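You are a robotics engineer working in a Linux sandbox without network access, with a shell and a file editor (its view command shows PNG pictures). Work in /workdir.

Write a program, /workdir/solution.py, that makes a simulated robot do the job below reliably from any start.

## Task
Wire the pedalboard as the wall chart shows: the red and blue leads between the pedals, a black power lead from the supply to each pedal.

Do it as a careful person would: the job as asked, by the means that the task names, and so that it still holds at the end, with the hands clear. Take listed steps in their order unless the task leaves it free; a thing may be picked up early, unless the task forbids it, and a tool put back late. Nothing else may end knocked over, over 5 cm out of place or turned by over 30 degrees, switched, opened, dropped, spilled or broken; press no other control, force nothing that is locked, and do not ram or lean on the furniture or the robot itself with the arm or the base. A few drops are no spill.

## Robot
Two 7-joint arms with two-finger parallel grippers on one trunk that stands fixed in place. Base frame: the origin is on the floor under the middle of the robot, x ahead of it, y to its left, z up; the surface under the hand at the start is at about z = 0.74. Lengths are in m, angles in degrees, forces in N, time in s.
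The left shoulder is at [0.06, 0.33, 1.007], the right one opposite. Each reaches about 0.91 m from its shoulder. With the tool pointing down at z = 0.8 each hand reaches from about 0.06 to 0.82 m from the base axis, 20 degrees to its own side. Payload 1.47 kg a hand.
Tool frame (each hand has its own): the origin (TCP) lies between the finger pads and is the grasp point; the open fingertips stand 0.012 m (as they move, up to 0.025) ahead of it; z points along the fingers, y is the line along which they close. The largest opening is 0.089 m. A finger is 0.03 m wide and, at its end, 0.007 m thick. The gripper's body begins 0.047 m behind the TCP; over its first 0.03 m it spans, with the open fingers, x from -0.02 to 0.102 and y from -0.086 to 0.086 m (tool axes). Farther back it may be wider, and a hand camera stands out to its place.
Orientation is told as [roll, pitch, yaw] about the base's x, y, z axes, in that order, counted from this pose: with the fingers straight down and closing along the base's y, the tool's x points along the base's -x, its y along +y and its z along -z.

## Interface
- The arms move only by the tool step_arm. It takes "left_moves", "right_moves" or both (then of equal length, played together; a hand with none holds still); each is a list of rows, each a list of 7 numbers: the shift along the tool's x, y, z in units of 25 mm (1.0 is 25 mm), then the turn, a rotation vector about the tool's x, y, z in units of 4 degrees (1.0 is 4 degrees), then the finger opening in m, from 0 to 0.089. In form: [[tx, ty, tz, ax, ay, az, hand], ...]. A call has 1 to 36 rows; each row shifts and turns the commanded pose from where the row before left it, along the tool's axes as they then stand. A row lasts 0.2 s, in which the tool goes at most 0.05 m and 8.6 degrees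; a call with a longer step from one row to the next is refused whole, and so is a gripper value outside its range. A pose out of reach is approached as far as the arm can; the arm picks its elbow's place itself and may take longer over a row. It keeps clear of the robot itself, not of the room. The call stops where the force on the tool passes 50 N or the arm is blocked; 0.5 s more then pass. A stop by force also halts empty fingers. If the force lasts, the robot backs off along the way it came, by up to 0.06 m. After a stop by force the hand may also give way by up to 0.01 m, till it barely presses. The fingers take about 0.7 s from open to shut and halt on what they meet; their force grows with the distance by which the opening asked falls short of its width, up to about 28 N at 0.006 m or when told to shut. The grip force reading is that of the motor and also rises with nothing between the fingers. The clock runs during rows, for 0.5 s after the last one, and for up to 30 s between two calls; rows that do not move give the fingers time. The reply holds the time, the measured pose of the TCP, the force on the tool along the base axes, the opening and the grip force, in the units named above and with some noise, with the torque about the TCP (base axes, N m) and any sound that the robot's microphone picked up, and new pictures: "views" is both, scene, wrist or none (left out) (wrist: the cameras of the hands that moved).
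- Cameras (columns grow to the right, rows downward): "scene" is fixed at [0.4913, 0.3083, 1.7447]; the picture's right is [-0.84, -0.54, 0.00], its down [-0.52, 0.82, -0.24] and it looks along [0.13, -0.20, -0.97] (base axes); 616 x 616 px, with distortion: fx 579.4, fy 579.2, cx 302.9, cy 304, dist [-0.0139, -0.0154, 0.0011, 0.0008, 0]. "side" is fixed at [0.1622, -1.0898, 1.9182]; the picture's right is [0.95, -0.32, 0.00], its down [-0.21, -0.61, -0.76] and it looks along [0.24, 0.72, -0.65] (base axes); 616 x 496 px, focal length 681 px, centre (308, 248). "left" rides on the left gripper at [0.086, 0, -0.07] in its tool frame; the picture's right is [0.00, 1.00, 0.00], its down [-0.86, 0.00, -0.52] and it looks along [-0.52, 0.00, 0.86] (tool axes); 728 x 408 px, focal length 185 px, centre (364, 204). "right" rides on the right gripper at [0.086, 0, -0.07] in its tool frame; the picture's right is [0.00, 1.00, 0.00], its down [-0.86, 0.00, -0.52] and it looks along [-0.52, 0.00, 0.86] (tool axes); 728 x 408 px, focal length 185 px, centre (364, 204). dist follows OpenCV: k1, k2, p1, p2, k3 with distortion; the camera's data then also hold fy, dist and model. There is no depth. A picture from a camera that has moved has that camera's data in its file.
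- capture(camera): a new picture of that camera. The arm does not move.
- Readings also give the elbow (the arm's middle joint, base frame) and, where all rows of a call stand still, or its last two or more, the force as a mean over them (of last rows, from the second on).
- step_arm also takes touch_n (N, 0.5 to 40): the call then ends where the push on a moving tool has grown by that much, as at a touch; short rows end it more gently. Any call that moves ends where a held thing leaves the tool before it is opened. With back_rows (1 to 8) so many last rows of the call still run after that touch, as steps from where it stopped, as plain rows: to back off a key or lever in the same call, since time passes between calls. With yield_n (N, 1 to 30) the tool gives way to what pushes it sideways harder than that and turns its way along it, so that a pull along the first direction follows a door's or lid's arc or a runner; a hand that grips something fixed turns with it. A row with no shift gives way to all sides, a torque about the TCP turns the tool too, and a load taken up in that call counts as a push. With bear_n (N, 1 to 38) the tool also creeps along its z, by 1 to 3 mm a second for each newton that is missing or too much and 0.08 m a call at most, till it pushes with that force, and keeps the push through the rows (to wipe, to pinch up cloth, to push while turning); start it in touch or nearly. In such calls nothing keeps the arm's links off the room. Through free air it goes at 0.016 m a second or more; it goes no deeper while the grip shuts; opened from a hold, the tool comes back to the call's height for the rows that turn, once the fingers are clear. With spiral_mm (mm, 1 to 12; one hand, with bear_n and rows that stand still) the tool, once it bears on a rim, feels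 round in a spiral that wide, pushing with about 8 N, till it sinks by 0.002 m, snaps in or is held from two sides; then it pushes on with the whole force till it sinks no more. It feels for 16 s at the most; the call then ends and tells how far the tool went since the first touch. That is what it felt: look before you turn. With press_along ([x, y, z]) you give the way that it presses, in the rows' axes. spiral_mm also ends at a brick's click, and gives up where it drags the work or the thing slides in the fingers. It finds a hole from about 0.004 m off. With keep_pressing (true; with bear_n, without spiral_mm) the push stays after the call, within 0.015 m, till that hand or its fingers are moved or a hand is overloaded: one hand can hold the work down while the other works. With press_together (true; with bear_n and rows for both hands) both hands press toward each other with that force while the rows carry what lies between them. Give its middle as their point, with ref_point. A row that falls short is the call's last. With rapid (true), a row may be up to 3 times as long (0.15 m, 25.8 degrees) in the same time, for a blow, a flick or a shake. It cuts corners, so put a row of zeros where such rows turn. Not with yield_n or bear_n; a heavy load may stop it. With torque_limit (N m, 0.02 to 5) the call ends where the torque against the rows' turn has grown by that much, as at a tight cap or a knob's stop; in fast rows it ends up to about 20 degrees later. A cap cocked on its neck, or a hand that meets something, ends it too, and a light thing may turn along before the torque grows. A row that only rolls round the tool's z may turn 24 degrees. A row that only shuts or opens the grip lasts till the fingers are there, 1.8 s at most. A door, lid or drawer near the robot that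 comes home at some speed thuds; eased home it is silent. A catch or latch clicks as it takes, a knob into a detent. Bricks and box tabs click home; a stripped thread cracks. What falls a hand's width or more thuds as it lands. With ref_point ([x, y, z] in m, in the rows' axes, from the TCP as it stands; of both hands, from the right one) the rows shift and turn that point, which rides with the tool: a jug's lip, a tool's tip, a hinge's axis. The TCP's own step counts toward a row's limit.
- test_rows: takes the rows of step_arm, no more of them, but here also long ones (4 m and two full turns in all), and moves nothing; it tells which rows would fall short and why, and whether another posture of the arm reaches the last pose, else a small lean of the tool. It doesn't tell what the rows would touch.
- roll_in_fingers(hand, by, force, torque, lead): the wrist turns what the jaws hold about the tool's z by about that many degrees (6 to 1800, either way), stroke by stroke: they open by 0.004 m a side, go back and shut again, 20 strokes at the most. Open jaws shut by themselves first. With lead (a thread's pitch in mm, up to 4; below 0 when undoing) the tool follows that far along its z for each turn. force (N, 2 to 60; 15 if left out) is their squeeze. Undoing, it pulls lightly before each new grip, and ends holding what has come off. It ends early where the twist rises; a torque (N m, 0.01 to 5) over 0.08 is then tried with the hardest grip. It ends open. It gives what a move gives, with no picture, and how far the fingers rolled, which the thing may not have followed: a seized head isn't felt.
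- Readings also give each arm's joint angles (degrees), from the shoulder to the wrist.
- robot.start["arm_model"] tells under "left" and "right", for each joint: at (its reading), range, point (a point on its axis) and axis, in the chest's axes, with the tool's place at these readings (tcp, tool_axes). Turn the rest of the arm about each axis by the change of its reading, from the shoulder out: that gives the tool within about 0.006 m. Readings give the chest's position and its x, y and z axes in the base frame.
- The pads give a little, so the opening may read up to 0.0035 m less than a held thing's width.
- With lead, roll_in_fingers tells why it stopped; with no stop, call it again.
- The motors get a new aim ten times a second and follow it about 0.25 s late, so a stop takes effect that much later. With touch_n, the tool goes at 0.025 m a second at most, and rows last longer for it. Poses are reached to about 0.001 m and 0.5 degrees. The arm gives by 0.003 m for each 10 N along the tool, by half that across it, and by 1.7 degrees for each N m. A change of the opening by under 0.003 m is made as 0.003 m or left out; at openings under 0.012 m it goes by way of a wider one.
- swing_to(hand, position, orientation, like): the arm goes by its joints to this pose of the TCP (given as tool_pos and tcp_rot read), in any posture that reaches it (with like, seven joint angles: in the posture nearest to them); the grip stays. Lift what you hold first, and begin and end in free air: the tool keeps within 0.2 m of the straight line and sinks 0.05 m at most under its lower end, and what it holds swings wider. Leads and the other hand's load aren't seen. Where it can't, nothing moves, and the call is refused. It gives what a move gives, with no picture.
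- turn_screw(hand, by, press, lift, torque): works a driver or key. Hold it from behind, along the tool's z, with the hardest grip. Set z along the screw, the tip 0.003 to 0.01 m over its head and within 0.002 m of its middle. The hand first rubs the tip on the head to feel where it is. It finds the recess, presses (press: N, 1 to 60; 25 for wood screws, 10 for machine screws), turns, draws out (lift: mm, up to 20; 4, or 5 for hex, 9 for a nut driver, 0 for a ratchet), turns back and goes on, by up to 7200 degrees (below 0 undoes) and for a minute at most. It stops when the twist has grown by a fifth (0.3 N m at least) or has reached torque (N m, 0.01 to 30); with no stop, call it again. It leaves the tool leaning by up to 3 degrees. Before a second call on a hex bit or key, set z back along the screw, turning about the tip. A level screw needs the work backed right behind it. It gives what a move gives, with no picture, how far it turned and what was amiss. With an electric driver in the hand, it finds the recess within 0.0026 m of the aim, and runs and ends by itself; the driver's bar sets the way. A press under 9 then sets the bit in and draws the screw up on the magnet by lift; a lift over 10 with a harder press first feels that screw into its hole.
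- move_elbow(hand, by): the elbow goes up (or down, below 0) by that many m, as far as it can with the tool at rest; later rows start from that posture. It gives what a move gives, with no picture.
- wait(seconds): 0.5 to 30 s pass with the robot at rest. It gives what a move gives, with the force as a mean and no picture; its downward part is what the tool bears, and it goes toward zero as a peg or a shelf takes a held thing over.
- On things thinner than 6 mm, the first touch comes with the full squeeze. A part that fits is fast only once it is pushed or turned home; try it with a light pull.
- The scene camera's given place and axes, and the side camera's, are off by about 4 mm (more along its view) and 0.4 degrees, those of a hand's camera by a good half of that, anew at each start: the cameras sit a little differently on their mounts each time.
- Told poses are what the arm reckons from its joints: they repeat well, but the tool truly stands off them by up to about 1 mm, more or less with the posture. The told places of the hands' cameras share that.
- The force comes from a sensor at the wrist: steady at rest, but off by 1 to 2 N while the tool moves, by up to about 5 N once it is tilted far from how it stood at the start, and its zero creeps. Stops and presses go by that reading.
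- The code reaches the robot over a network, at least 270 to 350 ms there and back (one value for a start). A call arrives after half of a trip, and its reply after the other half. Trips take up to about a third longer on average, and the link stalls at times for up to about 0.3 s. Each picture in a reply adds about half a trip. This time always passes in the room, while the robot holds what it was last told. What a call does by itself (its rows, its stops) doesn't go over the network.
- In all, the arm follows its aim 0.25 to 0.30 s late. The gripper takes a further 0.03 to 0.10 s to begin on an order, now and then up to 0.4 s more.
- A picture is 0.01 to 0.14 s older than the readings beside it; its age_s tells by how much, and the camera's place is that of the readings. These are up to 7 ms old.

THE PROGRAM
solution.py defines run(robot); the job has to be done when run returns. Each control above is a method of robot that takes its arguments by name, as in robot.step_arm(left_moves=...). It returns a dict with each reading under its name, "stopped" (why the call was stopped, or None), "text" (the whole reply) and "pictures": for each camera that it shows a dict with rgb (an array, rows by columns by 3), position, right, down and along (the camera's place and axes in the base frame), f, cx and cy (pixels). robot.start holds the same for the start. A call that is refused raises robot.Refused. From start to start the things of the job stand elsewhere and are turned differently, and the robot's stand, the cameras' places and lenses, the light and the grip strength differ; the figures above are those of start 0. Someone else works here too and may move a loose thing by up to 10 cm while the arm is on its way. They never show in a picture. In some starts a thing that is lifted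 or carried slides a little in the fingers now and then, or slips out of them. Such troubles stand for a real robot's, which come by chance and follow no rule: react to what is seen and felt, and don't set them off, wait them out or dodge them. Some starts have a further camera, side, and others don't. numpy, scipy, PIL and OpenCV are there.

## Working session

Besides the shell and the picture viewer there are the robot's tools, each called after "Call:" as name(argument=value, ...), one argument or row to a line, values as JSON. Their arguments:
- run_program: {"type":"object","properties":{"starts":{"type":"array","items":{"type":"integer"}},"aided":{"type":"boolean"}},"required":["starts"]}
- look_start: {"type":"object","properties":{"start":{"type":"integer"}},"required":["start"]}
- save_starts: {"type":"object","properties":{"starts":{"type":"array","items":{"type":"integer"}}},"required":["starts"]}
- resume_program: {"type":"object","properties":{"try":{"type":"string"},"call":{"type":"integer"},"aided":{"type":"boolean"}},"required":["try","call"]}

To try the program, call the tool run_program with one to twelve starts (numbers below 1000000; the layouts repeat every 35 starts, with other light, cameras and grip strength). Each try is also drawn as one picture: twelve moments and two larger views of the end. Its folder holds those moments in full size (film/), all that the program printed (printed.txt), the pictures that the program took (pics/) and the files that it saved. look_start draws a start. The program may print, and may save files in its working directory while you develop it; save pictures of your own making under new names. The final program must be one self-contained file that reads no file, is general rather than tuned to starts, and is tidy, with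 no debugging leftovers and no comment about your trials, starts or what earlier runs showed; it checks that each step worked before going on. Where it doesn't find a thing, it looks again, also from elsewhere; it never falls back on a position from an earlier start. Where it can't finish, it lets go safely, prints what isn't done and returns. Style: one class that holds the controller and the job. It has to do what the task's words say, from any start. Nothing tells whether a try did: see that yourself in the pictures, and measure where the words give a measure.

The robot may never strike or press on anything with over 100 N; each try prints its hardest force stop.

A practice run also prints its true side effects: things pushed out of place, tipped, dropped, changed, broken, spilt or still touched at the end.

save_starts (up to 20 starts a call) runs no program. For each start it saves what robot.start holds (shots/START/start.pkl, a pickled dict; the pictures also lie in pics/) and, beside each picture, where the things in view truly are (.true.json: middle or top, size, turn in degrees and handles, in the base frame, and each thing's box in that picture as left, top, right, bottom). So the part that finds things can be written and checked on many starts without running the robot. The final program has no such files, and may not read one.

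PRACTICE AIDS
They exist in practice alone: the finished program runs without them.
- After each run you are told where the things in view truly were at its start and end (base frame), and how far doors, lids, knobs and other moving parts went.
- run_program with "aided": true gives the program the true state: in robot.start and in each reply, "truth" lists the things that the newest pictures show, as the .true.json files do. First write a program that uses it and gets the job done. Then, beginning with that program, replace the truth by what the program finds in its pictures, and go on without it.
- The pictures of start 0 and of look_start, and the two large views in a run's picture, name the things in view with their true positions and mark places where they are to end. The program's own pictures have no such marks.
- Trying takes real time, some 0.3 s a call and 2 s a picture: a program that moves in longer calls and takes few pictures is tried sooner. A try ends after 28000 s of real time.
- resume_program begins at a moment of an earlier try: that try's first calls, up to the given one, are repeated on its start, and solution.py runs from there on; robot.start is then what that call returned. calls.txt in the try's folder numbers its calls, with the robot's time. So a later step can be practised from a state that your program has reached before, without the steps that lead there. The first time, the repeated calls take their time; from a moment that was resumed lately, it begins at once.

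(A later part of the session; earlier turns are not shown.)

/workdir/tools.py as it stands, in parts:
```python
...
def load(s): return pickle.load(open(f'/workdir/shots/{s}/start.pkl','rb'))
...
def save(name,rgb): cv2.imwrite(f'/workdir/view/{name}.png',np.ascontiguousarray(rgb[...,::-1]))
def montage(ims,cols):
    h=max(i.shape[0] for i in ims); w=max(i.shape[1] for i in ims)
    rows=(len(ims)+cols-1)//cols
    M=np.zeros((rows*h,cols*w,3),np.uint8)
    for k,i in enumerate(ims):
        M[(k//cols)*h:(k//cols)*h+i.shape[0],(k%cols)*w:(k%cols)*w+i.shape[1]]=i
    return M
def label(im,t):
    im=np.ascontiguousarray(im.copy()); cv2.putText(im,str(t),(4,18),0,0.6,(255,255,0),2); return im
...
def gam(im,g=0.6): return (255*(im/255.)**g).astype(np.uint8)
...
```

```bash
cd /workdir; ls; ls runs; cat tools.py; cat base.py; cat coarse.py; cat solution.py
```

```text
__pycache__
ba0.py
base.py
boards.pkl
coarse.py
pics
runs
shots
solution.py
start0
tools.py
view
003_start1
004_start1
005_start1
006_start1
007_start1
007_start36
008_start35
008_start37
008_start38
008_start42
008_start45
008_start52
008_start53
008_start57
008_start61
008_start64
008_start66
008_start67
import pickle, json, numpy as np, cv2
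def load(s): return pickle.load(open(f'/workdir/shots/{s}/start.pkl','rb'))
def truth(s):
    out={}
    for c in ['scene','left','right','side']:
        try: t=json.load(open(f'/workdir/shots/{s}/pics/000_{c}.true.json'))['things']
        except Exception: continue
        for x in t: out[(x['name'],tuple(x['centre']))]=x
    return list(out.values())
def save(name,rgb): cv2.imwrite(f'/workdir/view/{name}.png',np.ascontiguousarray(rgb[...,::-1]))
def montage(ims,cols):
    h=max(i.shape[0] for i in ims); w=max(i.shape[1] for i in ims)
    rows=(len(ims)+cols-1)//cols
    M=np.zeros((rows*h,cols*w,3),np.uint8)
    for k,i in enumerate(ims):
        M[(k//cols)*h:(k//cols)*h+i.shape[0],(k%cols)*w:(k%cols)*w+i.shape[1]]=i
    return M
def label(im,t):
    im=np.ascontiguousarray(im.copy()); cv2.putText(im,str(t),(4,18),0,0.6,(255,255,0),2); return im
def pic(run,name):
    import glob
    f=glob.glob(f'/workdir/runs/{run:03d}_*/pics/{name}.png')[0]
    d=json.load(open(f[:-3]+'json'))
    for k in ('position','right','down','along'): d[k]=np.array(d[k])
    d['rgb']=cv2.imread(f)[...,::-1].copy()
    return d
def gam(im,g=0.6): return (255*(im/255.)**g).astype(np.uint8)
def proj(c,P):
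    P=np.asarray(P,float); d=P-c['position']
    z=d@c['along']; x=d@c['right']/z; y=d@c['down']/z
    if 'dist' in c:
        k1,k2,p1,p2,k3=c['dist']; r2=x*x+y*y; q=1+k1*r2+k2*r2**2+k3*r2**3
        x,y=x*q+2*p1*x*y+p2*(r2+2*x*x), y*q+p1*(r2+2*y*y)+2*p2*x*y
    return np.stack([c['f']*x+c['cx'],c.get('fy',c['f'])*y+c['cy']],-1),z
def rect(c,o,a,b,w,h,res,interp=cv2.INTER_CUBIC):
    u,v=np.meshgrid(np.arange(w)*res,np.arange(h)*res)
    P=np.array(o)+u[...,None]*np.array(a)+v[...,None]*np.array(b)
    q,z=proj(c,P); q[z<0.01]=-99
    return cv2.remap(c['rgb'],(q[...,0]-0.5).astype('f4'),(q[...,1]-0.5).astype('f4'),interp)
def top(c,x0=0.85,y0=0.6,w=0.9,h=0.6,res=0.001,z=0.745,grid=True):
    im=np.ascontiguousarray(gam(rect(c,[x0,y0,z],[0,-1,0],[-1,0,0],int(w/res),int(h/res),res)))
    if grid:
        for y in np.arange(-1,1,0.1):
            k=int(round((y0-y)/res)); cv2.line(im,(k,0),(k,8),(0,255,255)); cv2.putText(im,'%.1f'%y,(k-12,20),0,0.35,(0,255,255))
        for x in np.arange(0,1,0.1):
            k=int(round((x0-x)/res)); cv2.line(im,(0,k),(8,k),(0,255,255)); cv2.putText(im,'%.1f'%x,(10,k+4),0,0.35,(0,255,255))
    return im
import math, os, time
import numpy as np, cv2
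from scipy.spatial.transform import Rotation as Rot
DOWN = np.diag([-1.0, 1.0, -1.0])
def rot(roll=0., pitch=0., yaw=0.):
    return Rot.from_euler('xyz', [roll, pitch, yaw], degrees=True).as_matrix() @ DOWN
class Dev:
    def __init__(s, robot):
        s.robot = robot; s.now = robot.start
        s.grip = {h: min(0.089, s.now[h+'_grip_width']) for h in ('left','right')}
    def pose(s, h):
        return np.array(s.now[h+'_tool_pos']), rot(*s.now[h+'_tcp_rot'])
    def rows(s, h, p1, R1, step=0.04, turn=7.0, grip=None, start=None):
        p0, R0 = start or s.pose(h)
        rv = Rot.from_matrix(R0.T @ R1).as_rotvec()
        n = max(1, math.ceil(np.linalg.norm(p1-p0)/step), math.ceil(np.degrees(np.linalg.norm(rv))/turn))
        g = s.grip[h] if grip is None else grip
        out = []
        for k in range(n):
            R = R0 @ Rot.from_rotvec(rv*k/n).as_matrix()
            out.append([*(R.T @ (p1-p0)/n/0.025), *(np.degrees(rv)/n/4), g])
        return [[float(v) for v in r] for r in out]
    def call(s, **kw):
        t=time.time()
        s.now = s.robot.step_arm(**kw)
        s.dt=time.time()-t
        return s.now
    def go(s, h, p, R, step=0.04, turn=7.0, grip=None, **kw):
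        if grip is not None: s.grip[h] = grip
        r = s.call(**{h+'_moves': s.rows(h, np.array(p, float), R, step, turn)}, **kw)
        s.say(h)
        return r
    def hold(s,h,grip,n=4,**kw):
        s.grip[h]=grip
        r=s.call(**{h+'_moves': [[0,0,0,0,0,0,grip]]*n}, **kw); s.say(h); return r
    def say(s,h):
        r=s.now
        print(h, 't',r['time_s'], r[h+'_tool_pos'], r[h+'_tcp_rot'], 'F',r[h+'_wrist_force'], 'T', r[h+'_ft_torque'],'g',r[h+'_grip_width'],r[h+'_grip_force'], 'J',r[h+'_joint angles'], r['stopped'], 'real %.1f'%getattr(s,'dt',0))
SOCK={'tuner in':.211,'tuner 9v':.178,'tuner out':.145,'comp in':.093,'comp 9v':.060,'comp out':.027,'od in':-.025,'od 9v':-.058,'od out':-.091,'s1':-.149,'s2':-.183,'s3':-.217}
def unit(a): return np.array([math.cos(math.radians(a)),math.sin(math.radians(a)),0])
def show(r,what='plug'):
    for t in r.get('truth',[]):
        if what in t['name'] or 'board' in t['name']: print('   ',t['name'],t['centre'],t.get('yaw'),t.get('tilt'))
Z=np.array([0,0,1.])
def path(d,h,poses,step=0.02,turn=7.0,grip=None):
    cur=d.pose(h); out=[]
    for p,R in poses:
        out+=d.rows(h,np.array(p,float),R,step,turn,grip,start=cur); cur=(np.array(p,float),R)
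    return out
def both(d,L,R,**kw):
    n=max(len(L),len(R))
    L=L+[[0]*6+[L[-1][6]]]*(n-len(L)); R=R+[[0]*6+[R[-1][6]]]*(n-len(R))
    d.call(left_moves=L,right_moves=R,**kw); d.say('left'); d.say('right')
def tail(d):
    print('   |'.join(l for l in d.now['text'].split('\n') if l.startswith(('heard','stopped','the ')) or 'mean' in l))
from tools import *
import time
def colour_maps(rgb):
    f=cv2.GaussianBlur(rgb.astype('f4'),(0,0),1.0)+6
    r,g,b=np.log(f[...,0]),np.log(f[...,1]),np.log(f[...,2])
    return r-g, g-b, (r+g+b)/3
def find(views):
    res=0.005; x0,y0=1.0,0.7; w,h=260,140
    O=np.zeros((h,w),'f4'); G=O.copy(); N=O.copy()
    for c in views:
        rg,gb,l=colour_maps(c['rgb'])
        m=np.dstack([np.clip((rg-0.55)/0.3,0,1),np.clip((-rg-0.15)/0.25,0,1),np.ones_like(l)]).astype('f4')
        t=rect(dict(c,rgb=m),[x0,y0,0.803],[0,-1,0],[-1,0,0],w,h,res,cv2.INTER_LINEAR)
        O+=t[...,0];G+=t[...,1];N+=t[...,2]
    O/=np.maximum(N,2);G/=np.maximum(N,2)
    best=(-9,)
    gy,gx=np.mgrid[-30:31,-40:41]*res
    for yaw in np.arange(-30,31,1.5):
        a=np.radians(yaw); u=-gy*np.cos(a)-gx*np.sin(a); v=gy*np.sin(a)-gx*np.cos(a)
        def box(vc):
            s=lambda m:np.clip(np.minimum(0.059+m-abs(u+0.002),0.05+m-abs(v-vc))/res+.5,0,1)
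            k=s(0)/s(0).sum(); r=s(0.015)-s(0); return (k-r/r.sum()).astype('f4')
        S=cv2.filter2D(O,-1,box(-0.058))+cv2.filter2D(G,-1,box(0.06))
        i,j=np.unravel_index(S.argmax(),S.shape)
        if S[i,j]>best[0]: best=(S[i,j],x0-i*res,y0-j*res,yaw)
    return best
if __name__=='__main__':
    B={}
    for s in range(35):
        p=load(s)['pictures']; b=find([p[k] for k in p]); b2=find([p[k] for k in ('left','right','scene')]); B[s]=b[1:]
        T=truth(s); t=[t for t in T if t['name']=='pedalboard']; cl=[t['centre'] for t in T if 'cloth' in t['name']]
        a=np.radians(b[3]); U=np.array([np.cos(a),np.sin(a)]); V=np.array([-U[1],U[0]])
        o=''
        for nm in ('red patch plug','blue patch plug','power plug'):
            o+=' |'
            for q in T:
                if q['name']==nm:
                    d=np.array(q['centre'][:2])-b[1:3]; o+=' %d,%d'%(1e3*(d@U+0.061),1e3*d@V)
        print(s,np.round(b,3),round(b2[0],2),(t[0]['centre'][:2],t[0]['yaw']+90) if t else '',o)
    pickle.dump(B,open('boards.pkl','wb'))
import sys; sys.path.insert(0,'/workdir')
from base import *
import coarse, json
def run(robot):
    d=Dev(robot); say=d.say; d.say=lambda h: None
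    p=robot.start['pictures']; b=coarse.find([p[k] for k in ('left','right','scene')]); yaw=b[3]
    U=unit(yaw); V=unit(yaw+90); F=np.array([b[1],b[2],0])-0.055*U
    log=[]
    def two(L,R,views='wrist',step=0.045):
        both(d,path(d,'left',L,step,8.4),path(d,'right',R,step,8.4),views=views)
        log.append({k:v for k,v in d.now.items() if k not in('pictures','text')})
        print([ (d.now[h+'_tool_pos'],d.now[h+'_elbow'][1],d.now[h+'_joint angles'][6]) for h in ('left','right')],d.now['stopped'])
    two([(F-0.085*U+0.14*V+0.925*Z,rot(0,15,0))],[(F-0.085*U-0.22*V+0.925*Z,rot(0,15,0))],'both')
    T=d.now['truth']
    two([(F-0.07*U+0.09*V+0.85*Z,rot(0,0,0))],[(F-0.07*U-0.18*V+0.85*Z,rot(0,0,0))])
    P=[np.array(t['centre'])*[1,1,0] for t in T if t['name']=='power plug']
    Lp=sorted([q for q in P if q[1]>0.1],key=lambda q:-q[0]); Rp=sorted([q for q in P if q[1]<=0.1],key=lambda q:-q[0])
    d.grip={'left':0.026,'right':0.026}
    for a,c in zip(Lp,Rp):
        two([(a-0.015*unit(90)+0.825*Z,rot(0,0,90))],[(c-0.015*unit(-90)+0.825*Z,rot(0,0,-90))])
    q=[max([np.array(t['centre'])*[1,1,0] for t in T if t['name']==n],key=lambda q:q[1]) for n in ('red patch plug','blue patch plug')]
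    for a in q:
        two([(a-0.02*unit(90)+0.835*Z,rot(0,0,90))],[([0.4,-0.3,0.95],rot(0,0,-90))])
    json.dump(log,open('log.json','w'))
```

```bash
cd /workdir; ls runs/008_start38 runs/008_start38/pics; python -c "
import json
L=json.load(open('runs/008_start38/log.json'))
for r in L: print(r['time_s'],r['left_tool_pos'],r['left_tcp_rot'],r['left_joint angles'],r['right_tool_pos'],r['right_tcp_rot'],r['right_joint angles'])
for t in L[0]['truth']: print(t)
"
```

```text
runs/008_start38:
calls.txt
film
film.png
log.json
pics
printed.txt
solution.py

runs/008_start38/pics:
000_left.json
000_left.png
000_right.json
000_right.png
000_scene.json
000_scene.png
000_side.json
000_side.png
001_left.json
001_left.png
001_right.json
001_right.png
001_scene.json
001_scene.png
002_left.json
002_left.png
002_right.json
002_right.png
003_left.json
003_left.png
003_right.json
003_right.png
005_left.json
005_left.png
005_right.json
005_right.png
006_left.json
006_left.png
006_right.json
006_right.png
007_left.json
007_left.png
007_right.json
007_right.png
009_left.json
009_left.png
009_right.json
009_right.png
2.9 [0.6507, 0.2567, 0.9248] [0.0, 14.9, -0.1] [9.3, 41.7, -5.0, 62.5, 4.6, 90.9, -175.4] [0.5577, -0.0916, 0.9262] [0.0, 14.7, 0.2] [34.4, 29.8, -15.0, 82.5, 12.5, 82.8, -162.9]
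5.7 [0.6522, 0.2039, 0.851] [-0.2, 0.1, 0.1] [15.1, 32.8, -3.9, 91.3, 2.8, 56.0, -169.7] [0.583, -0.0568, 0.8491] [0.0, 0.1, -0.2] [39.5, 30.7, -14.3, 95.9, 9.0, 54.5, -158.0]
9.2 [0.5846, 0.2969, 0.8247] [0.1, 0.1, 89.9] [23.8, 22.6, -21.6, 114.1, 11.6, 45.4, -94.5] [0.5314, -0.1815, 0.8247] [0.0, 0.0, -90.0] [50.7, 19.4, -34.4, 121.5, 15.8, 43.4, -83.8]
10.8 [0.5484, 0.3638, 0.8255] [-0.1, -0.4, 90.0] [19.7, 16.6, -24.2, 122.9, 9.5, 42.1, -100.6] [0.5227, -0.1167, 0.8256] [0.0, -0.1, -90.0] [56.6, 21.9, -33.5, 117.8, 16.8, 44.9, -77.0]
12.9 [0.454, 0.4034, 0.8247] [-0.2, 0.2, 90.1] [17.6, 1.0, -28.2, 142.4, 1.1, 36.6, -101.4] [0.4484, -0.0775, 0.8244] [0.0, 0.0, -89.9] [65.2, 13.2, -32.5, 128.8, 10.8, 40.6, -65.0]
16.2 [0.6373, 0.361, 0.8345] [0.1, -0.1, 90.0] [16.4, 31.1, -22.8, 99.7, 14.5, 52.2, -102.3] [0.4001, -0.2994, 0.9504] [0.0, 0.0, -89.9] [49.5, -31.7, -39.5, 142.2, -21.7, 64.9, -66.1]
19.8 [0.6478, 0.0176, 0.8348] [0.2, -0.1, 90.0] [38.5, 48.2, -16.6, 69.8, 13.7, 64.1, -68.8] [0.4003, -0.3005, 0.9495] [0.0, 0.0, -89.9] [49.4, -31.6, -39.7, 142.3, -21.7, 64.7, -66.3]
{'name': 'red patch lead', 'centre': [0.637, 0.273, 0.744], 'corners': [[0.637, 0.348, 0.747], [0.637, 0.198, 0.747], [0.637, 0.198, 0.747], [0.637, 0.348, 0.747]], 'top_z': 0.747}
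{'name': 'red patch plug', 'centre': [0.637, 0.381, 0.747], 'size': [0.014, 0.014, 0.07], 'yaw': -2.0, 'tilt': 90, 'foot_top_z': [0.74, 0.754]}
{'name': 'red patch plug', 'centre': [0.637, 0.165, 0.747], 'size': [0.014, 0.014, 0.07], 'yaw': -5.0, 'tilt': 90, 'foot_top_z': [0.74, 0.754]}
{'name': 'blue patch lead', 'centre': [0.637, -0.07, 0.744], 'corners': [[0.629, -0.145, 0.747], [0.629, -0.145, 0.747], [0.645, 0.004, 0.747], [0.645, 0.004, 0.747]], 'top_z': 0.747}
{'name': 'blue patch plug', 'centre': [0.648, 0.037, 0.747], 'size': [0.014, 0.014, 0.07], 'yaw': -8.0, 'tilt': 90, 'foot_top_z': [0.74, 0.754]}
{'name': 'blue patch plug', 'centre': [0.626, -0.178, 0.747], 'size': [0.014, 0.014, 0.07], 'yaw': -11.0, 'tilt': 90, 'foot_top_z': [0.74, 0.754]}
{'name': 'power lead', 'centre': [0.559, 0.057, 0.742], 'corners': [[0.534, -0.176, 0.746], [0.534, -0.176, 0.746], [0.582, 0.291, 0.746], [0.582, 0.291, 0.746]], 'top_z': 0.746}
{'name': 'power plug', 'centre': [0.584, 0.312, 0.746], 'size': [0.012, 0.012, 0.046], 'yaw': -6.0, 'tilt': 90, 'foot_top_z': [0.738, 0.753]}
{'name': 'power plug', 'centre': [0.532, -0.197, 0.746], 'size': [0.012, 0.012, 0.046], 'yaw': 174.0, 'tilt': 90, 'foot_top_z': [0.738, 0.753]}
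{'name': 'power lead', 'centre': [0.536, 0.124, 0.742], 'corners': [[0.523, -0.111, 0.746], [0.523, -0.111, 0.746], [0.547, 0.359, 0.746], [0.547, 0.359, 0.746]], 'top_z': 0.746}
{'name': 'power plug', 'centre': [0.549, 0.379, 0.746], 'size': [0.012, 0.012, 0.046], 'yaw': -3.0, 'tilt': 90, 'foot_top_z': [0.738, 0.753]}
{'name': 'power plug', 'centre': [0.522, -0.131, 0.746], 'size': [0.012, 0.012, 0.046], 'yaw': 177.0, 'tilt': 90, 'foot_top_z': [0.738, 0.753]}
{'name': 'power lead', 'centre': [0.453, 0.163, 0.742], 'corners': [[0.449, -0.073, 0.746], [0.449, -0.073, 0.746], [0.454, 0.397, 0.746], [0.454, 0.397, 0.746]], 'top_z': 0.746}
{'name': 'power plug', 'centre': [0.454, 0.418, 0.746], 'size': [0.012, 0.012, 0.046], 'yaw': -1.0, 'tilt': 90, 'foot_top_z': [0.738, 0.753]}
{'name': 'power plug', 'centre': [0.449, -0.093, 0.746], 'size': [0.012, 0.012, 0.046], 'yaw': 179.0, 'tilt': 90, 'foot_top_z': [0.738, 0.753]}
{'name': 'pedalboard', 'centre': [0.771, 0.1, 0.778], 'size': [0.5, 0.125, 0.077], 'yaw': -83.0, 'tilt': 0, 'foot_top_z': [0.74, 0.817]}
```

View /workdir/start0/pics/000_scene.png

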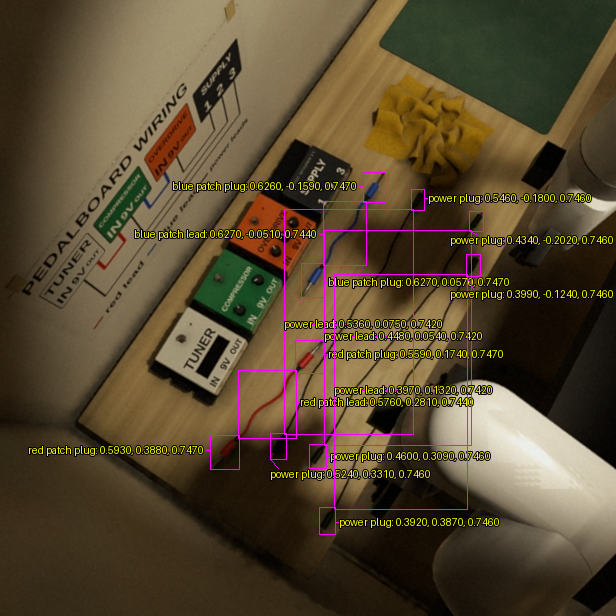

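```bash
cd /workdir; cat >> tools.py <<'E'
def rp(run,start,name):
    f=f'/workdir/runs/{run:03d}_start{start}/pics/{name}.png'
    d=json.load(open(f[:-3]+'json'))
    for k in ('position','right','down','along'): d[k]=np.array(d[k])
    d['rgb']=cv2.imread(f)[...,::-1].copy()
    return d
E
python -c "
from tools import *
ims=[label(gam(rp(8,38,n)['rgb']),n) for n in ('001_left','001_right','002_left','002_right','003_left','007_left')]
save('a',montage(ims,2))
"
```

```text
(no output)
```

View /workdir/view/a.png

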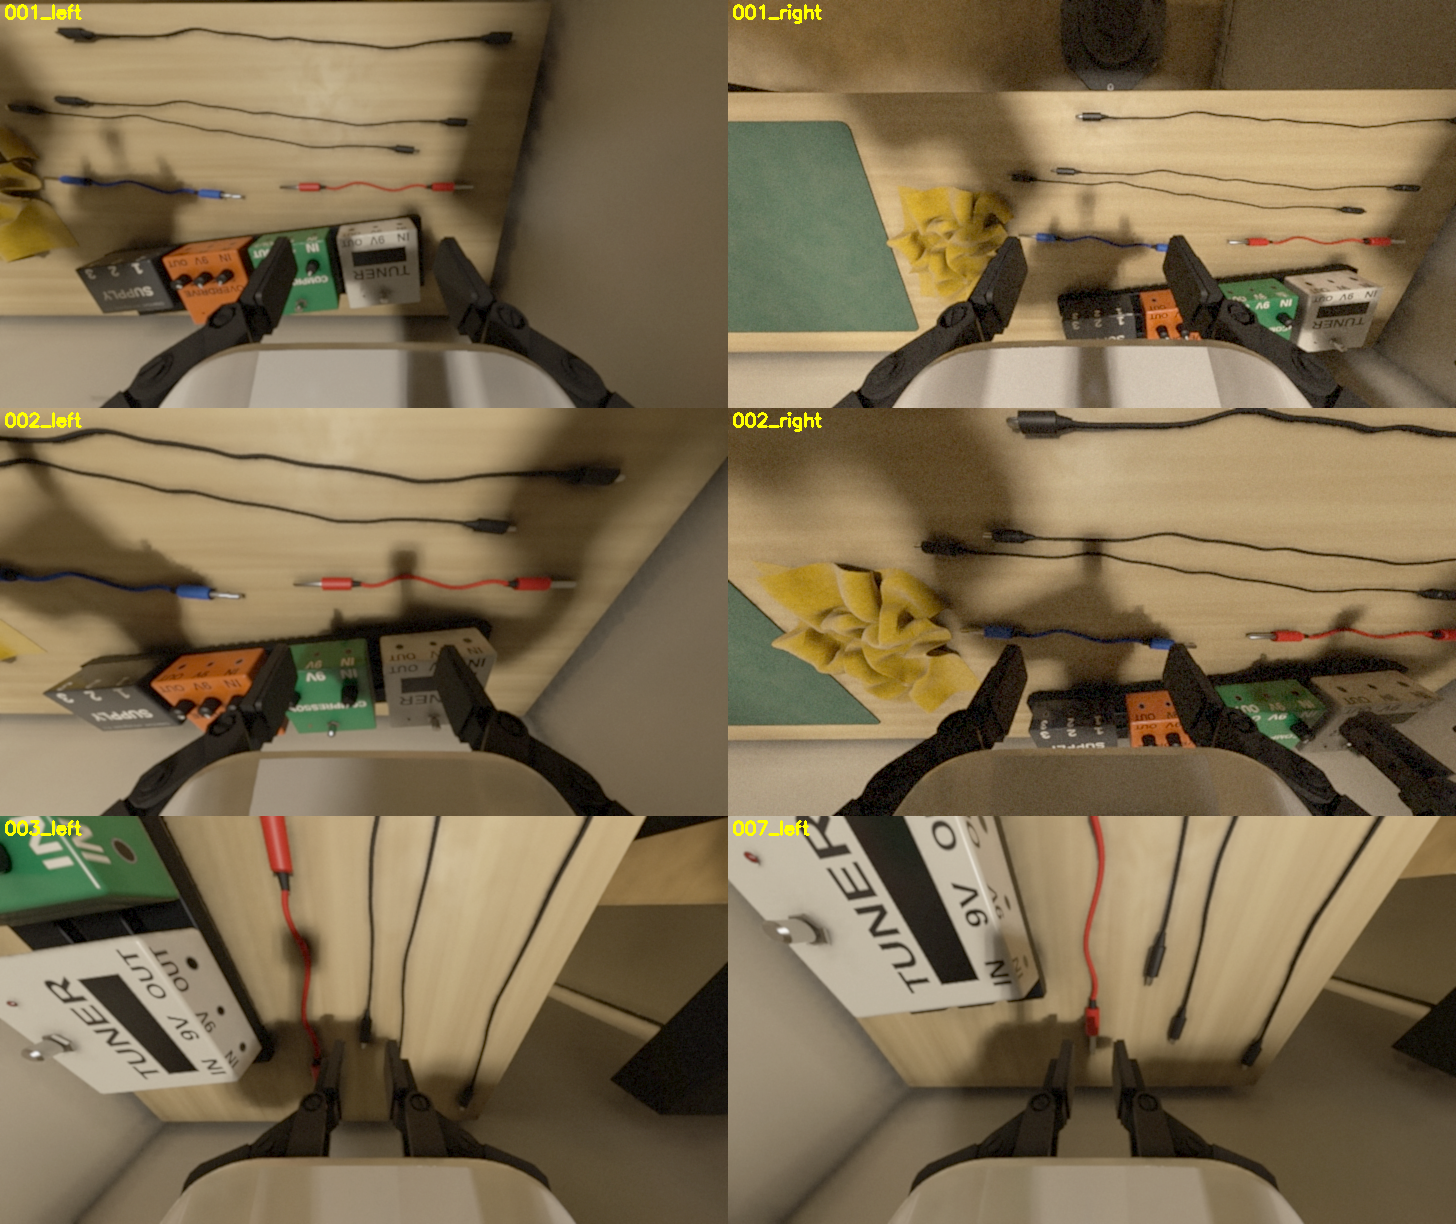

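```bash
cd /workdir; python -c "
import json,numpy as np
from tools import *
for s in (35,37,38,42,45,52,53,57,61,64,66,67):
    L=json.load(open(f'runs/008_start{s}/log.json'))
    st=load(s%35)
    print(s,'start J7',st['left_joint angles'][6],'|',[(r['time_s'],r['left_joint angles'][6],r['left_elbow'][1]) for r in L[:3]],L[0]['left_tool_pos'][:2])
    seen={}
    for k,r in enumerate(L):
        for t in r['truth']:
            if 'lead' in t['name'] or 'plug' in t['name'] or 'board' in t['name']:
                seen.setdefault(t['name'],[])
                c=np.array(t['centre'])
                if not any(np.linalg.norm(c-q)<0.004 for q,_ in seen[t['name']]): seen[t['name']].append((c,k))
    print('    ',{n:[k for _,k in v] for n,v in seen.items()})
"; cat runs/008_start35/calls.txt | cut -c1-200; python -c "
from tools import *
import pprint
s=load(0); pprint.pprint(s['arm_model'],width=200,compact=True); print(s['text'])"
```

```text
35 start J7 -162.1 | [(2.2, 167.5, 0.1829), (4.3, 167.8, 0.15), (6.4, 175.5, 0.0589)] [0.5782, 0.2325]
     {'red patch lead': [0], 'red patch plug': [0, 0], 'blue patch lead': [0], 'blue patch plug': [0, 0], 'power lead': [0, 0, 0], 'power plug': [0, 0, 0, 0, 0, 0], 'pedalboard': [0]}
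37 start J7 159.7 | [(2.5, 174.4, 0.293), (4.6, 166.8, 0.2249), (7.5, 175.5, 0.072)] [0.4619, 0.3251]
     {'red patch lead': [0], 'red patch plug': [0, 0], 'blue patch lead': [0], 'blue patch plug': [0, 0], 'power lead': [0, 0, 0], 'power plug': [0, 0, 0, 0, 0, 0], 'pedalboard': [0]}
38 start J7 154.0 | [(2.9, -175.4, 0.2971), (5.7, -169.7, 0.2809), (9.2, -94.5, 0.2839)] [0.6507, 0.2567]
     {'red patch lead': [0], 'red patch plug': [0, 0], 'blue patch lead': [0], 'blue patch plug': [0, 0], 'power lead': [0, 0, 0], 'power plug': [0, 0, 0, 0, 0, 0], 'pedalboard': [0]}
42 start J7 135.1 | [(3.0, 166.4, 0.1969), (4.9, 167.3, 0.1629), (7.7, 175.1, 0.075)] [0.5879, 0.2525]
     {'red patch lead': [0], 'red patch plug': [0, 0], 'blue patch lead': [0], 'blue patch plug': [0, 0], 'power lead': [0, 0, 0], 'power plug': [0, 0, 0, 0, 0, 0], 'pedalboard': [0]}
45 start J7 157.2 | [(3.6, 162.7, 0.2262), (6.4, 164.2, 0.204), (8.9, 175.4, 0.074)] [0.5519, 0.3222]
     {'red patch lead': [0], 'red patch plug': [0, 0], 'blue patch lead': [0], 'blue patch plug': [0, 0], 'power lead': [0, 0, 0], 'power plug': [0, 0, 0, 0, 0, 0], 'pedalboard': [0]}
52 start J7 -166.7 | [(3.5, 166.8, 0.209), (6.2, 165.9, 0.1752), (8.5, 175.4, 0.0741)] [0.5396, 0.2739]
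     {'red patch lead': [0], 'red patch plug': [0, 0], 'blue patch lead': [0], 'blue patch plug': [0, 0], 'power lead': [0, 0, 0], 'power plug': [0, 0, 0, 0, 0, 0], 'pedalboard': [0]}
53 start J7 151.1 | [(3.3, 175.1, 0.2882), (6.0, 175.5, 0.2501), (8.5, 175.5, 0.085)] [0.5885, 0.3093]
     {'red patch lead': [0], 'red patch plug': [0, 0], 'blue patch lead': [0], 'blue patch plug': [0, 0], 'power lead': [0, 0, 0], 'power plug': [0, 0, 0, 0, 0, 0], 'pedalboard': [0]}
57 start J7 160.1 | [(3.0, 164.3, 0.199), (5.7, 164.6, 0.1761), (8.2, 175.7, 0.073)] [0.513, 0.2805]
     {'red patch lead': [0], 'red patch plug': [0, 0], 'blue patch lead': [0], 'blue patch plug': [0, 0], 'power lead': [0, 0, 0], 'power plug': [0, 0, 0, 0, 0, 0], 'pedalboard': [1]}
61 start J7 164.1 | [(2.9, -175.3, 0.3229), (4.9, -168.3, 0.3111), (8.3, -92.2, 0.3142)] [0.5849, 0.2864]
     {'red patch lead': [0], 'red patch plug': [0, 0], 'blue patch lead': [0], 'blue patch plug': [0, 0], 'power lead': [0, 0, 0], 'power plug': [0, 0, 0, 0, 0, 0], 'pedalboard': [0]}
64 start J7 157.0 | [(3.2, -175.4, 0.328), (5.3, -169.0, 0.316), (9.4, -99.1, 0.3341)] [0.5899, 0.2948]
     {'red patch lead': [0], 'red patch plug': [0, 0], 'blue patch lead': [0], 'blue patch plug': [0, 0], 'power lead': [0, 0, 0], 'power plug': [0, 0, 0, 0, 0, 0], 'pedalboard': [0]}
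66 start J7 162.4 | [(1.8, 169.7, 0.2031), (3.8, 164.0, 0.147), (6.2, 175.2, 0.0429)] [0.4761, 0.2502]
     {'red patch lead': [0], 'red patch plug': [0, 0], 'blue patch lead': [0], 'blue patch plug': [0, 0], 'power lead': [0, 0, 0], 'power plug': [0, 0, 0, 0, 0, 0], 'pedalboard': [0]}
67 start J7 164.8 | [(2.9, 164.6, 0.2331), (5.0, 163.8, 0.181), (7.3, 175.7, 0.103)] [0.6446, 0.2969]
     {'red patch lead': [0], 'red patch plug': [0, 0], 'blue patch lead': [0], 'blue patch plug': [0, 0], 'power lead': [0, 0, 0], 'power plug': [0, 0, 0, 0, 0, 0], 'pedalboard': [0]}
1 2.2 s step_arm
2 4.3 s step_arm
3 6.4 s step_arm
4 7.8 s step_arm
5 9.2 s step_arm
6 10.6 s step_arm
7 11.9 s step_arm
{'left': {'at': [23.38, -25.36, -6.47, 121.58, -2.8, 83.73, -162.11],
          'axis': [[0.0, 0.0, -1.0], [0.3968, 0.9179, 0.0], [0.3931, -0.1699, -0.9037], [0.3007, 0.9525, -0.0483], [-0.9461, 0.3043, 0.1107], [0.3062, 0.952, 0.0002], [0.0014, -0.0006, 1.0]],
          'point': [[0.06, 0.33, 0.0], [0.06, 0.33, 0.0], [-0.0552, 0.3798, 0.2648], [-0.0096, 0.3665, 0.2871], [0.3238, 0.2632, 0.3261], [0.3238, 0.2632, 0.3261], [0.396, 0.24, 0.229]],
          'range': [[-175.0, 175.0], [-116.0, 118.0], [-175.0, 175.0], [-3.0, 181.0], [-175.0, 175.0], [-95.0, 178.0], [-175.0, 175.0]],
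          'slides': [False, False, False, False, False, False, False],
          'tcp': [0.3958, 0.2401, 0.0792],
          'tool_axes': [[-1.0, -0.001, 0.0014], [-0.001, 1.0, 0.0006], [-0.0014, 0.0006, -1.0]]},
 'right': {'at': [35.05, -10.57, 3.82, 106.44, 0.74, 84.06, -141.24],
           'axis': [[0.0, 0.0, 1.0], [-0.5743, 0.8186, 0.0], [-0.1501, -0.1053, 0.983], [-0.6266, 0.7793, -0.0122], [0.776, 0.6223, -0.1028], [-0.6256, 0.7801, 0.0006], [0.0002, 0.001, -1.0]],
           'point': [[0.06, -0.33, 0.0], [0.06, -0.33, 0.0], [0.016, -0.3609, 0.288], [0.0562, -0.3284, 0.2976], [0.3276, -0.1095, 0.3395], [0.3276, -0.1095, 0.3395], [0.3869, -0.0619, 0.2426]],
           'range': [[-175.0, 175.0], [-116.0, 118.0], [-175.0, 175.0], [-3.0, 181.0], [-175.0, 175.0], [-95.0, 178.0], [-175.0, 175.0]],
           'slides': [False, False, False, False, False, False, False],
           'tcp': [0.3869, -0.0617, 0.0928],
           'tool_axes': [[-1.0, 0.0006, -0.0002], [0.0006, 1.0, 0.001], [0.0002, 0.001, -1.0]]}}
time_s: 0.0
left_tool_pos: [0.3956, 0.2402, 1.0862]
left_tcp_rot: [0.0, 0.1, 0.1]
left_wrist_force: [0.0, 0.0, 0.0]
left_ft_torque: [0.0, 0.0, 0.0]
left_grip_width: 0.0887
left_grip_force: 0.1
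left_joint angles: [23.4, -25.4, -6.5, 121.6, -2.8, 83.7, -162.1]
left_elbow: [-0.01, 0.367, 1.294]
right_tool_pos: [0.3867, -0.0615, 1.0997]
right_tcp_rot: [0.1, 0.0, 0.0]
right_wrist_force: [0.0, 0.0, 0.0]
right_ft_torque: [0.0, 0.0, 0.0]
right_grip_width: 0.0887
right_grip_force: 0.0
right_joint angles: [35.1, -10.6, 3.8, 106.4, 0.7, 84.1, -141.2]
right_elbow: [0.0561, -0.3281, 1.305]
chest position: [-0.0, -0.0001, 1.0069]
chest axes: [[1.0, 0.0004, 0.0], [-0.0004, 1.0, 0.0], [0.0, 0.0, 1.0]]
```

```bash
cd /workdir; python -c "
from tools import *
for s in range(35):
    st=load(s); print(s,st['left_tool_pos'],st['left_joint angles'],'|',st['right_tool_pos'],st['right_joint angles'][::2],st['chest position'][2],'side' in st['pictures'])
for s in (35,38,52): print(s,json.load(open(f'runs/008_start{s}/pics/000_left.json'))['position'],load(s%35)['pictures']['left']['position'])
"
```

```text
0 [0.3956, 0.2402, 1.0862] [23.4, -25.4, -6.5, 121.6, -2.8, 83.7, -162.1] | [0.3867, -0.0615, 1.0997] [35.1, 3.8, 0.7, -141.2] 1.0069 True
1 [0.4152, 0.2598, 1.0419] [19.7, -23.0, -7.1, 127.0, -2.8, 75.9, -166.1] | [0.3803, -0.0945, 1.0831] [45.8, -8.0, -2.2, -141.6] 1.0071 True
2 [0.3854, 0.3546, 1.0954] [-42.8, -34.0, 27.0, 122.5, 14.7, 88.6, 159.7] | [0.4625, -0.0104, 1.1056] [27.2, 12.5, -1.7, -140.2] 1.0071 True
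3 [0.4257, 0.3307, 1.0119] [-63.2, -37.4, 49.9, 129.3, 28.3, 78.4, 154.0] | [0.3817, -0.0863, 1.1057] [45.4, -7.1, -1.7, -141.4] 1.007 True
4 [0.4491, 0.2883, 1.0458] [23.8, -17.7, -15.3, 121.3, -4.7, 75.9, -169.6] | [0.3788, -0.0976, 1.1023] [46.4, -8.6, -2.4, -141.7] 1.0071 True
5 [0.4545, 0.3078, 1.0165] [23.6, -16.8, -18.1, 125.1, -5.4, 71.0, -171.9] | [0.4604, -0.0476, 1.1101] [27.1, 8.5, -0.6, -144.5] 1.0072 True
6 [0.5152, 0.4067, 1.0063] [-95.8, -19.3, 77.6, 113.0, 19.7, 72.3, 154.7] | [0.4592, -0.0605, 1.0162] [30.2, 3.8, 0.0, -145.9] 1.007 True
7 [0.5096, 0.339, 1.0481] [71.3, 63.3, -116.7, 104.8, 56.1, 105.8, 135.1] | [0.3857, -0.0656, 1.1022] [37.5, 1.4, 0.3, -141.1] 1.0069 True
8 [0.3941, 0.3611, 1.1027] [-33.5, -29.6, 20.5, 120.2, 10.0, 87.8, 164.2] | [0.3854, -0.0682, 1.0651] [37.2, 1.5, 0.3, -141.5] 1.007 True
9 [0.4424, 0.2984, 1.0044] [-58.2, -32.0, 52.0, 127.6, 25.5, 74.9, 161.9] | [0.4442, -0.1303, 1.0122] [48.1, -19.3, -3.2, -149.9] 1.0071 True
10 [0.4235, 0.3642, 1.0292] [-53.5, -29.8, 38.9, 127.8, 18.7, 76.9, 157.2] | [0.4626, -0.0101, 1.0342] [25.7, 13.7, -1.7, -140.3] 1.007 True
11 [0.4499, 0.3804, 1.0753] [-75.4, -31.7, 51.6, 115.0, 24.4, 86.4, 150.1] | [0.383, -0.084, 1.06] [45.4, -7.1, -1.9, -141.0] 1.0069 True
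12 [0.5324, 0.3785, 1.0138] [-96.6, -11.7, 85.1, 109.4, 12.4, 72.0, 164.5] | [0.4492, -0.1112, 1.0313] [35.2, -5.6, -0.6, -150.1] 1.0071 True
13 [0.4026, 0.3687, 1.1124] [-64.7, -36.4, 39.3, 116.0, 22.2, 93.5, 150.2] | [0.459, -0.0603, 1.0311] [28.9, 5.2, 0.0, -146.0] 1.007 True
14 [0.3948, 0.2419, 1.0532] [20.7, -26.0, -4.7, 127.6, -2.1, 78.3, -163.1] | [0.483, -0.1061, 1.0229] [23.6, 4.2, 0.0, -152.2] 1.007 True
15 [0.459, 0.2735, 1.0274] [22.7, -15.0, -13.0, 122.2, -3.5, 72.5, -168.8] | [0.4588, -0.0607, 1.0296] [30.1, 3.9, 0.0, -145.9] 1.0071 True
16 [0.3705, 0.2773, 1.0973] [-53.0, -46.3, 38.7, 122.4, 27.0, 96.1, 159.0] | [0.5055, -0.0652, 1.0283] [4.9, 28.0, -4.2, -146.3] 1.007 True
17 [0.3816, 0.2625, 1.0985] [15.3, -28.5, -2.5, 122.1, -1.2, 86.5, -166.7] | [0.4957, -0.0837, 1.0758] [11.6, 18.9, -1.5, -149.4] 1.0071 True
18 [0.3502, 0.3557, 1.0972] [-52.2, -43.9, 29.4, 126.2, 19.9, 93.7, 151.1] | [0.3897, -0.0404, 1.0747] [38.2, 2.9, 0.4, -139.0] 1.007 True
19 [0.4012, 0.3527, 1.0751] [-62.9, -39.6, 41.1, 123.2, 25.0, 88.9, 150.6] | [0.3838, -0.0767, 1.0941] [42.6, -3.9, -0.9, -141.2] 1.0067 True
20 [0.3821, 0.2613, 1.0764] [15.3, -29.1, -2.5, 126.1, -1.2, 82.9, -166.7] | [0.4962, -0.0873, 1.046] [12.5, 17.3, -1.2, -150.0] 1.0071 True
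21 [0.3688, 0.2798, 1.0771] [-53.1, -47.9, 39.5, 126.3, 28.2, 93.8, 157.9] | [0.3893, -0.0415, 1.0554] [37.2, 3.7, 0.5, -139.3] 1.0069 True
22 [0.4313, 0.3142, 1.0091] [-56.9, -33.3, 48.4, 129.1, 24.9, 75.9, 160.1] | [0.3868, -0.0617, 1.1004] [35.1, 3.9, 0.5, -141.2] 1.007 True
23 [0.4684, 0.3322, 1.1084] [-77.3, -31.4, 56.7, 106.0, 25.8, 92.2, 156.2] | [0.383, -0.0841, 1.0712] [43.9, -5.7, -1.5, -141.3] 1.0071 True
24 [0.384, 0.2578, 1.0726] [15.5, -28.6, -2.2, 126.4, -1.0, 82.2, -166.4] | [0.3797, -0.0984, 1.0703] [47.9, -10.2, -3.0, -141.3] 1.0069 True
25 [0.3967, 0.2386, 1.0918] [22.1, -25.0, -5.3, 120.4, -2.3, 84.5, -162.5] | [0.447, -0.1193, 1.0217] [37.0, -8.0, -1.1, -150.6] 1.0072 True
26 [0.3729, 0.2748, 1.108] [-46.3, -41.8, 35.8, 120.5, 23.0, 95.0, 164.1] | [0.3843, -0.0756, 1.0945] [40.6, -2.2, -0.5, -141.5] 1.0069 True
27 [0.3858, 0.2554, 1.1001] [19.7, -27.5, -5.1, 121.0, -2.3, 86.4, -164.6] | [0.3781, -0.1025, 1.0933] [47.4, -9.9, -2.9, -141.7] 1.0071 True
28 [0.4244, 0.3238, 1.0124] [-57.7, -34.9, 47.1, 129.7, 25.5, 77.1, 157.6] | [0.3877, -0.0508, 1.0766] [35.9, 4.1, 0.7, -140.3] 1.007 True
29 [0.451, 0.3778, 1.0471] [-61.4, -25.1, 44.8, 120.2, 17.8, 78.7, 157.0] | [0.3778, -0.1039, 1.0649] [47.4, -10.1, -3.1, -141.7] 1.007 True
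30 [0.4755, 0.3809, 1.1084] [-62.8, -17.4, 46.6, 105.2, 12.6, 87.0, 161.8] | [0.4627, -0.0212, 1.092] [27.4, 10.9, -1.2, -141.6] 1.007 True
31 [0.4164, 0.3336, 1.0202] [-45.4, -30.6, 36.5, 130.5, 18.2, 75.6, 162.4] | [0.509, -0.083, 1.014] [6.5, 23.8, -3.1, -149.0] 1.0069 True
32 [0.4729, 0.3408, 1.0529] [-58.7, -20.7, 48.4, 115.8, 15.7, 78.9, 164.8] | [0.3869, -0.0615, 1.0912] [37.8, 1.4, 0.2, -140.8] 1.007 True
33 [0.3841, 0.2581, 1.1028] [19.8, -27.9, -5.4, 120.8, -2.5, 87.0, -164.8] | [0.3827, -0.0827, 1.0594] [45.5, -7.0, -1.8, -141.0] 1.0071 True
34 [0.4522, 0.2832, 1.0309] [23.3, -16.7, -14.6, 122.9, -4.2, 73.4, -169.3] | [0.3861, -0.0678, 1.0968] [37.2, 1.5, 0.3, -141.3] 1.007 True
35 [0.3238, 0.3055, 1.1321] [0.3103 0.2411 1.1567]
38 [0.4083, 0.2709, 1.0888] [0.3403 0.3299 1.0822]
52 [0.3649, 0.3602, 1.0842] [0.2964 0.2631 1.1692]
```

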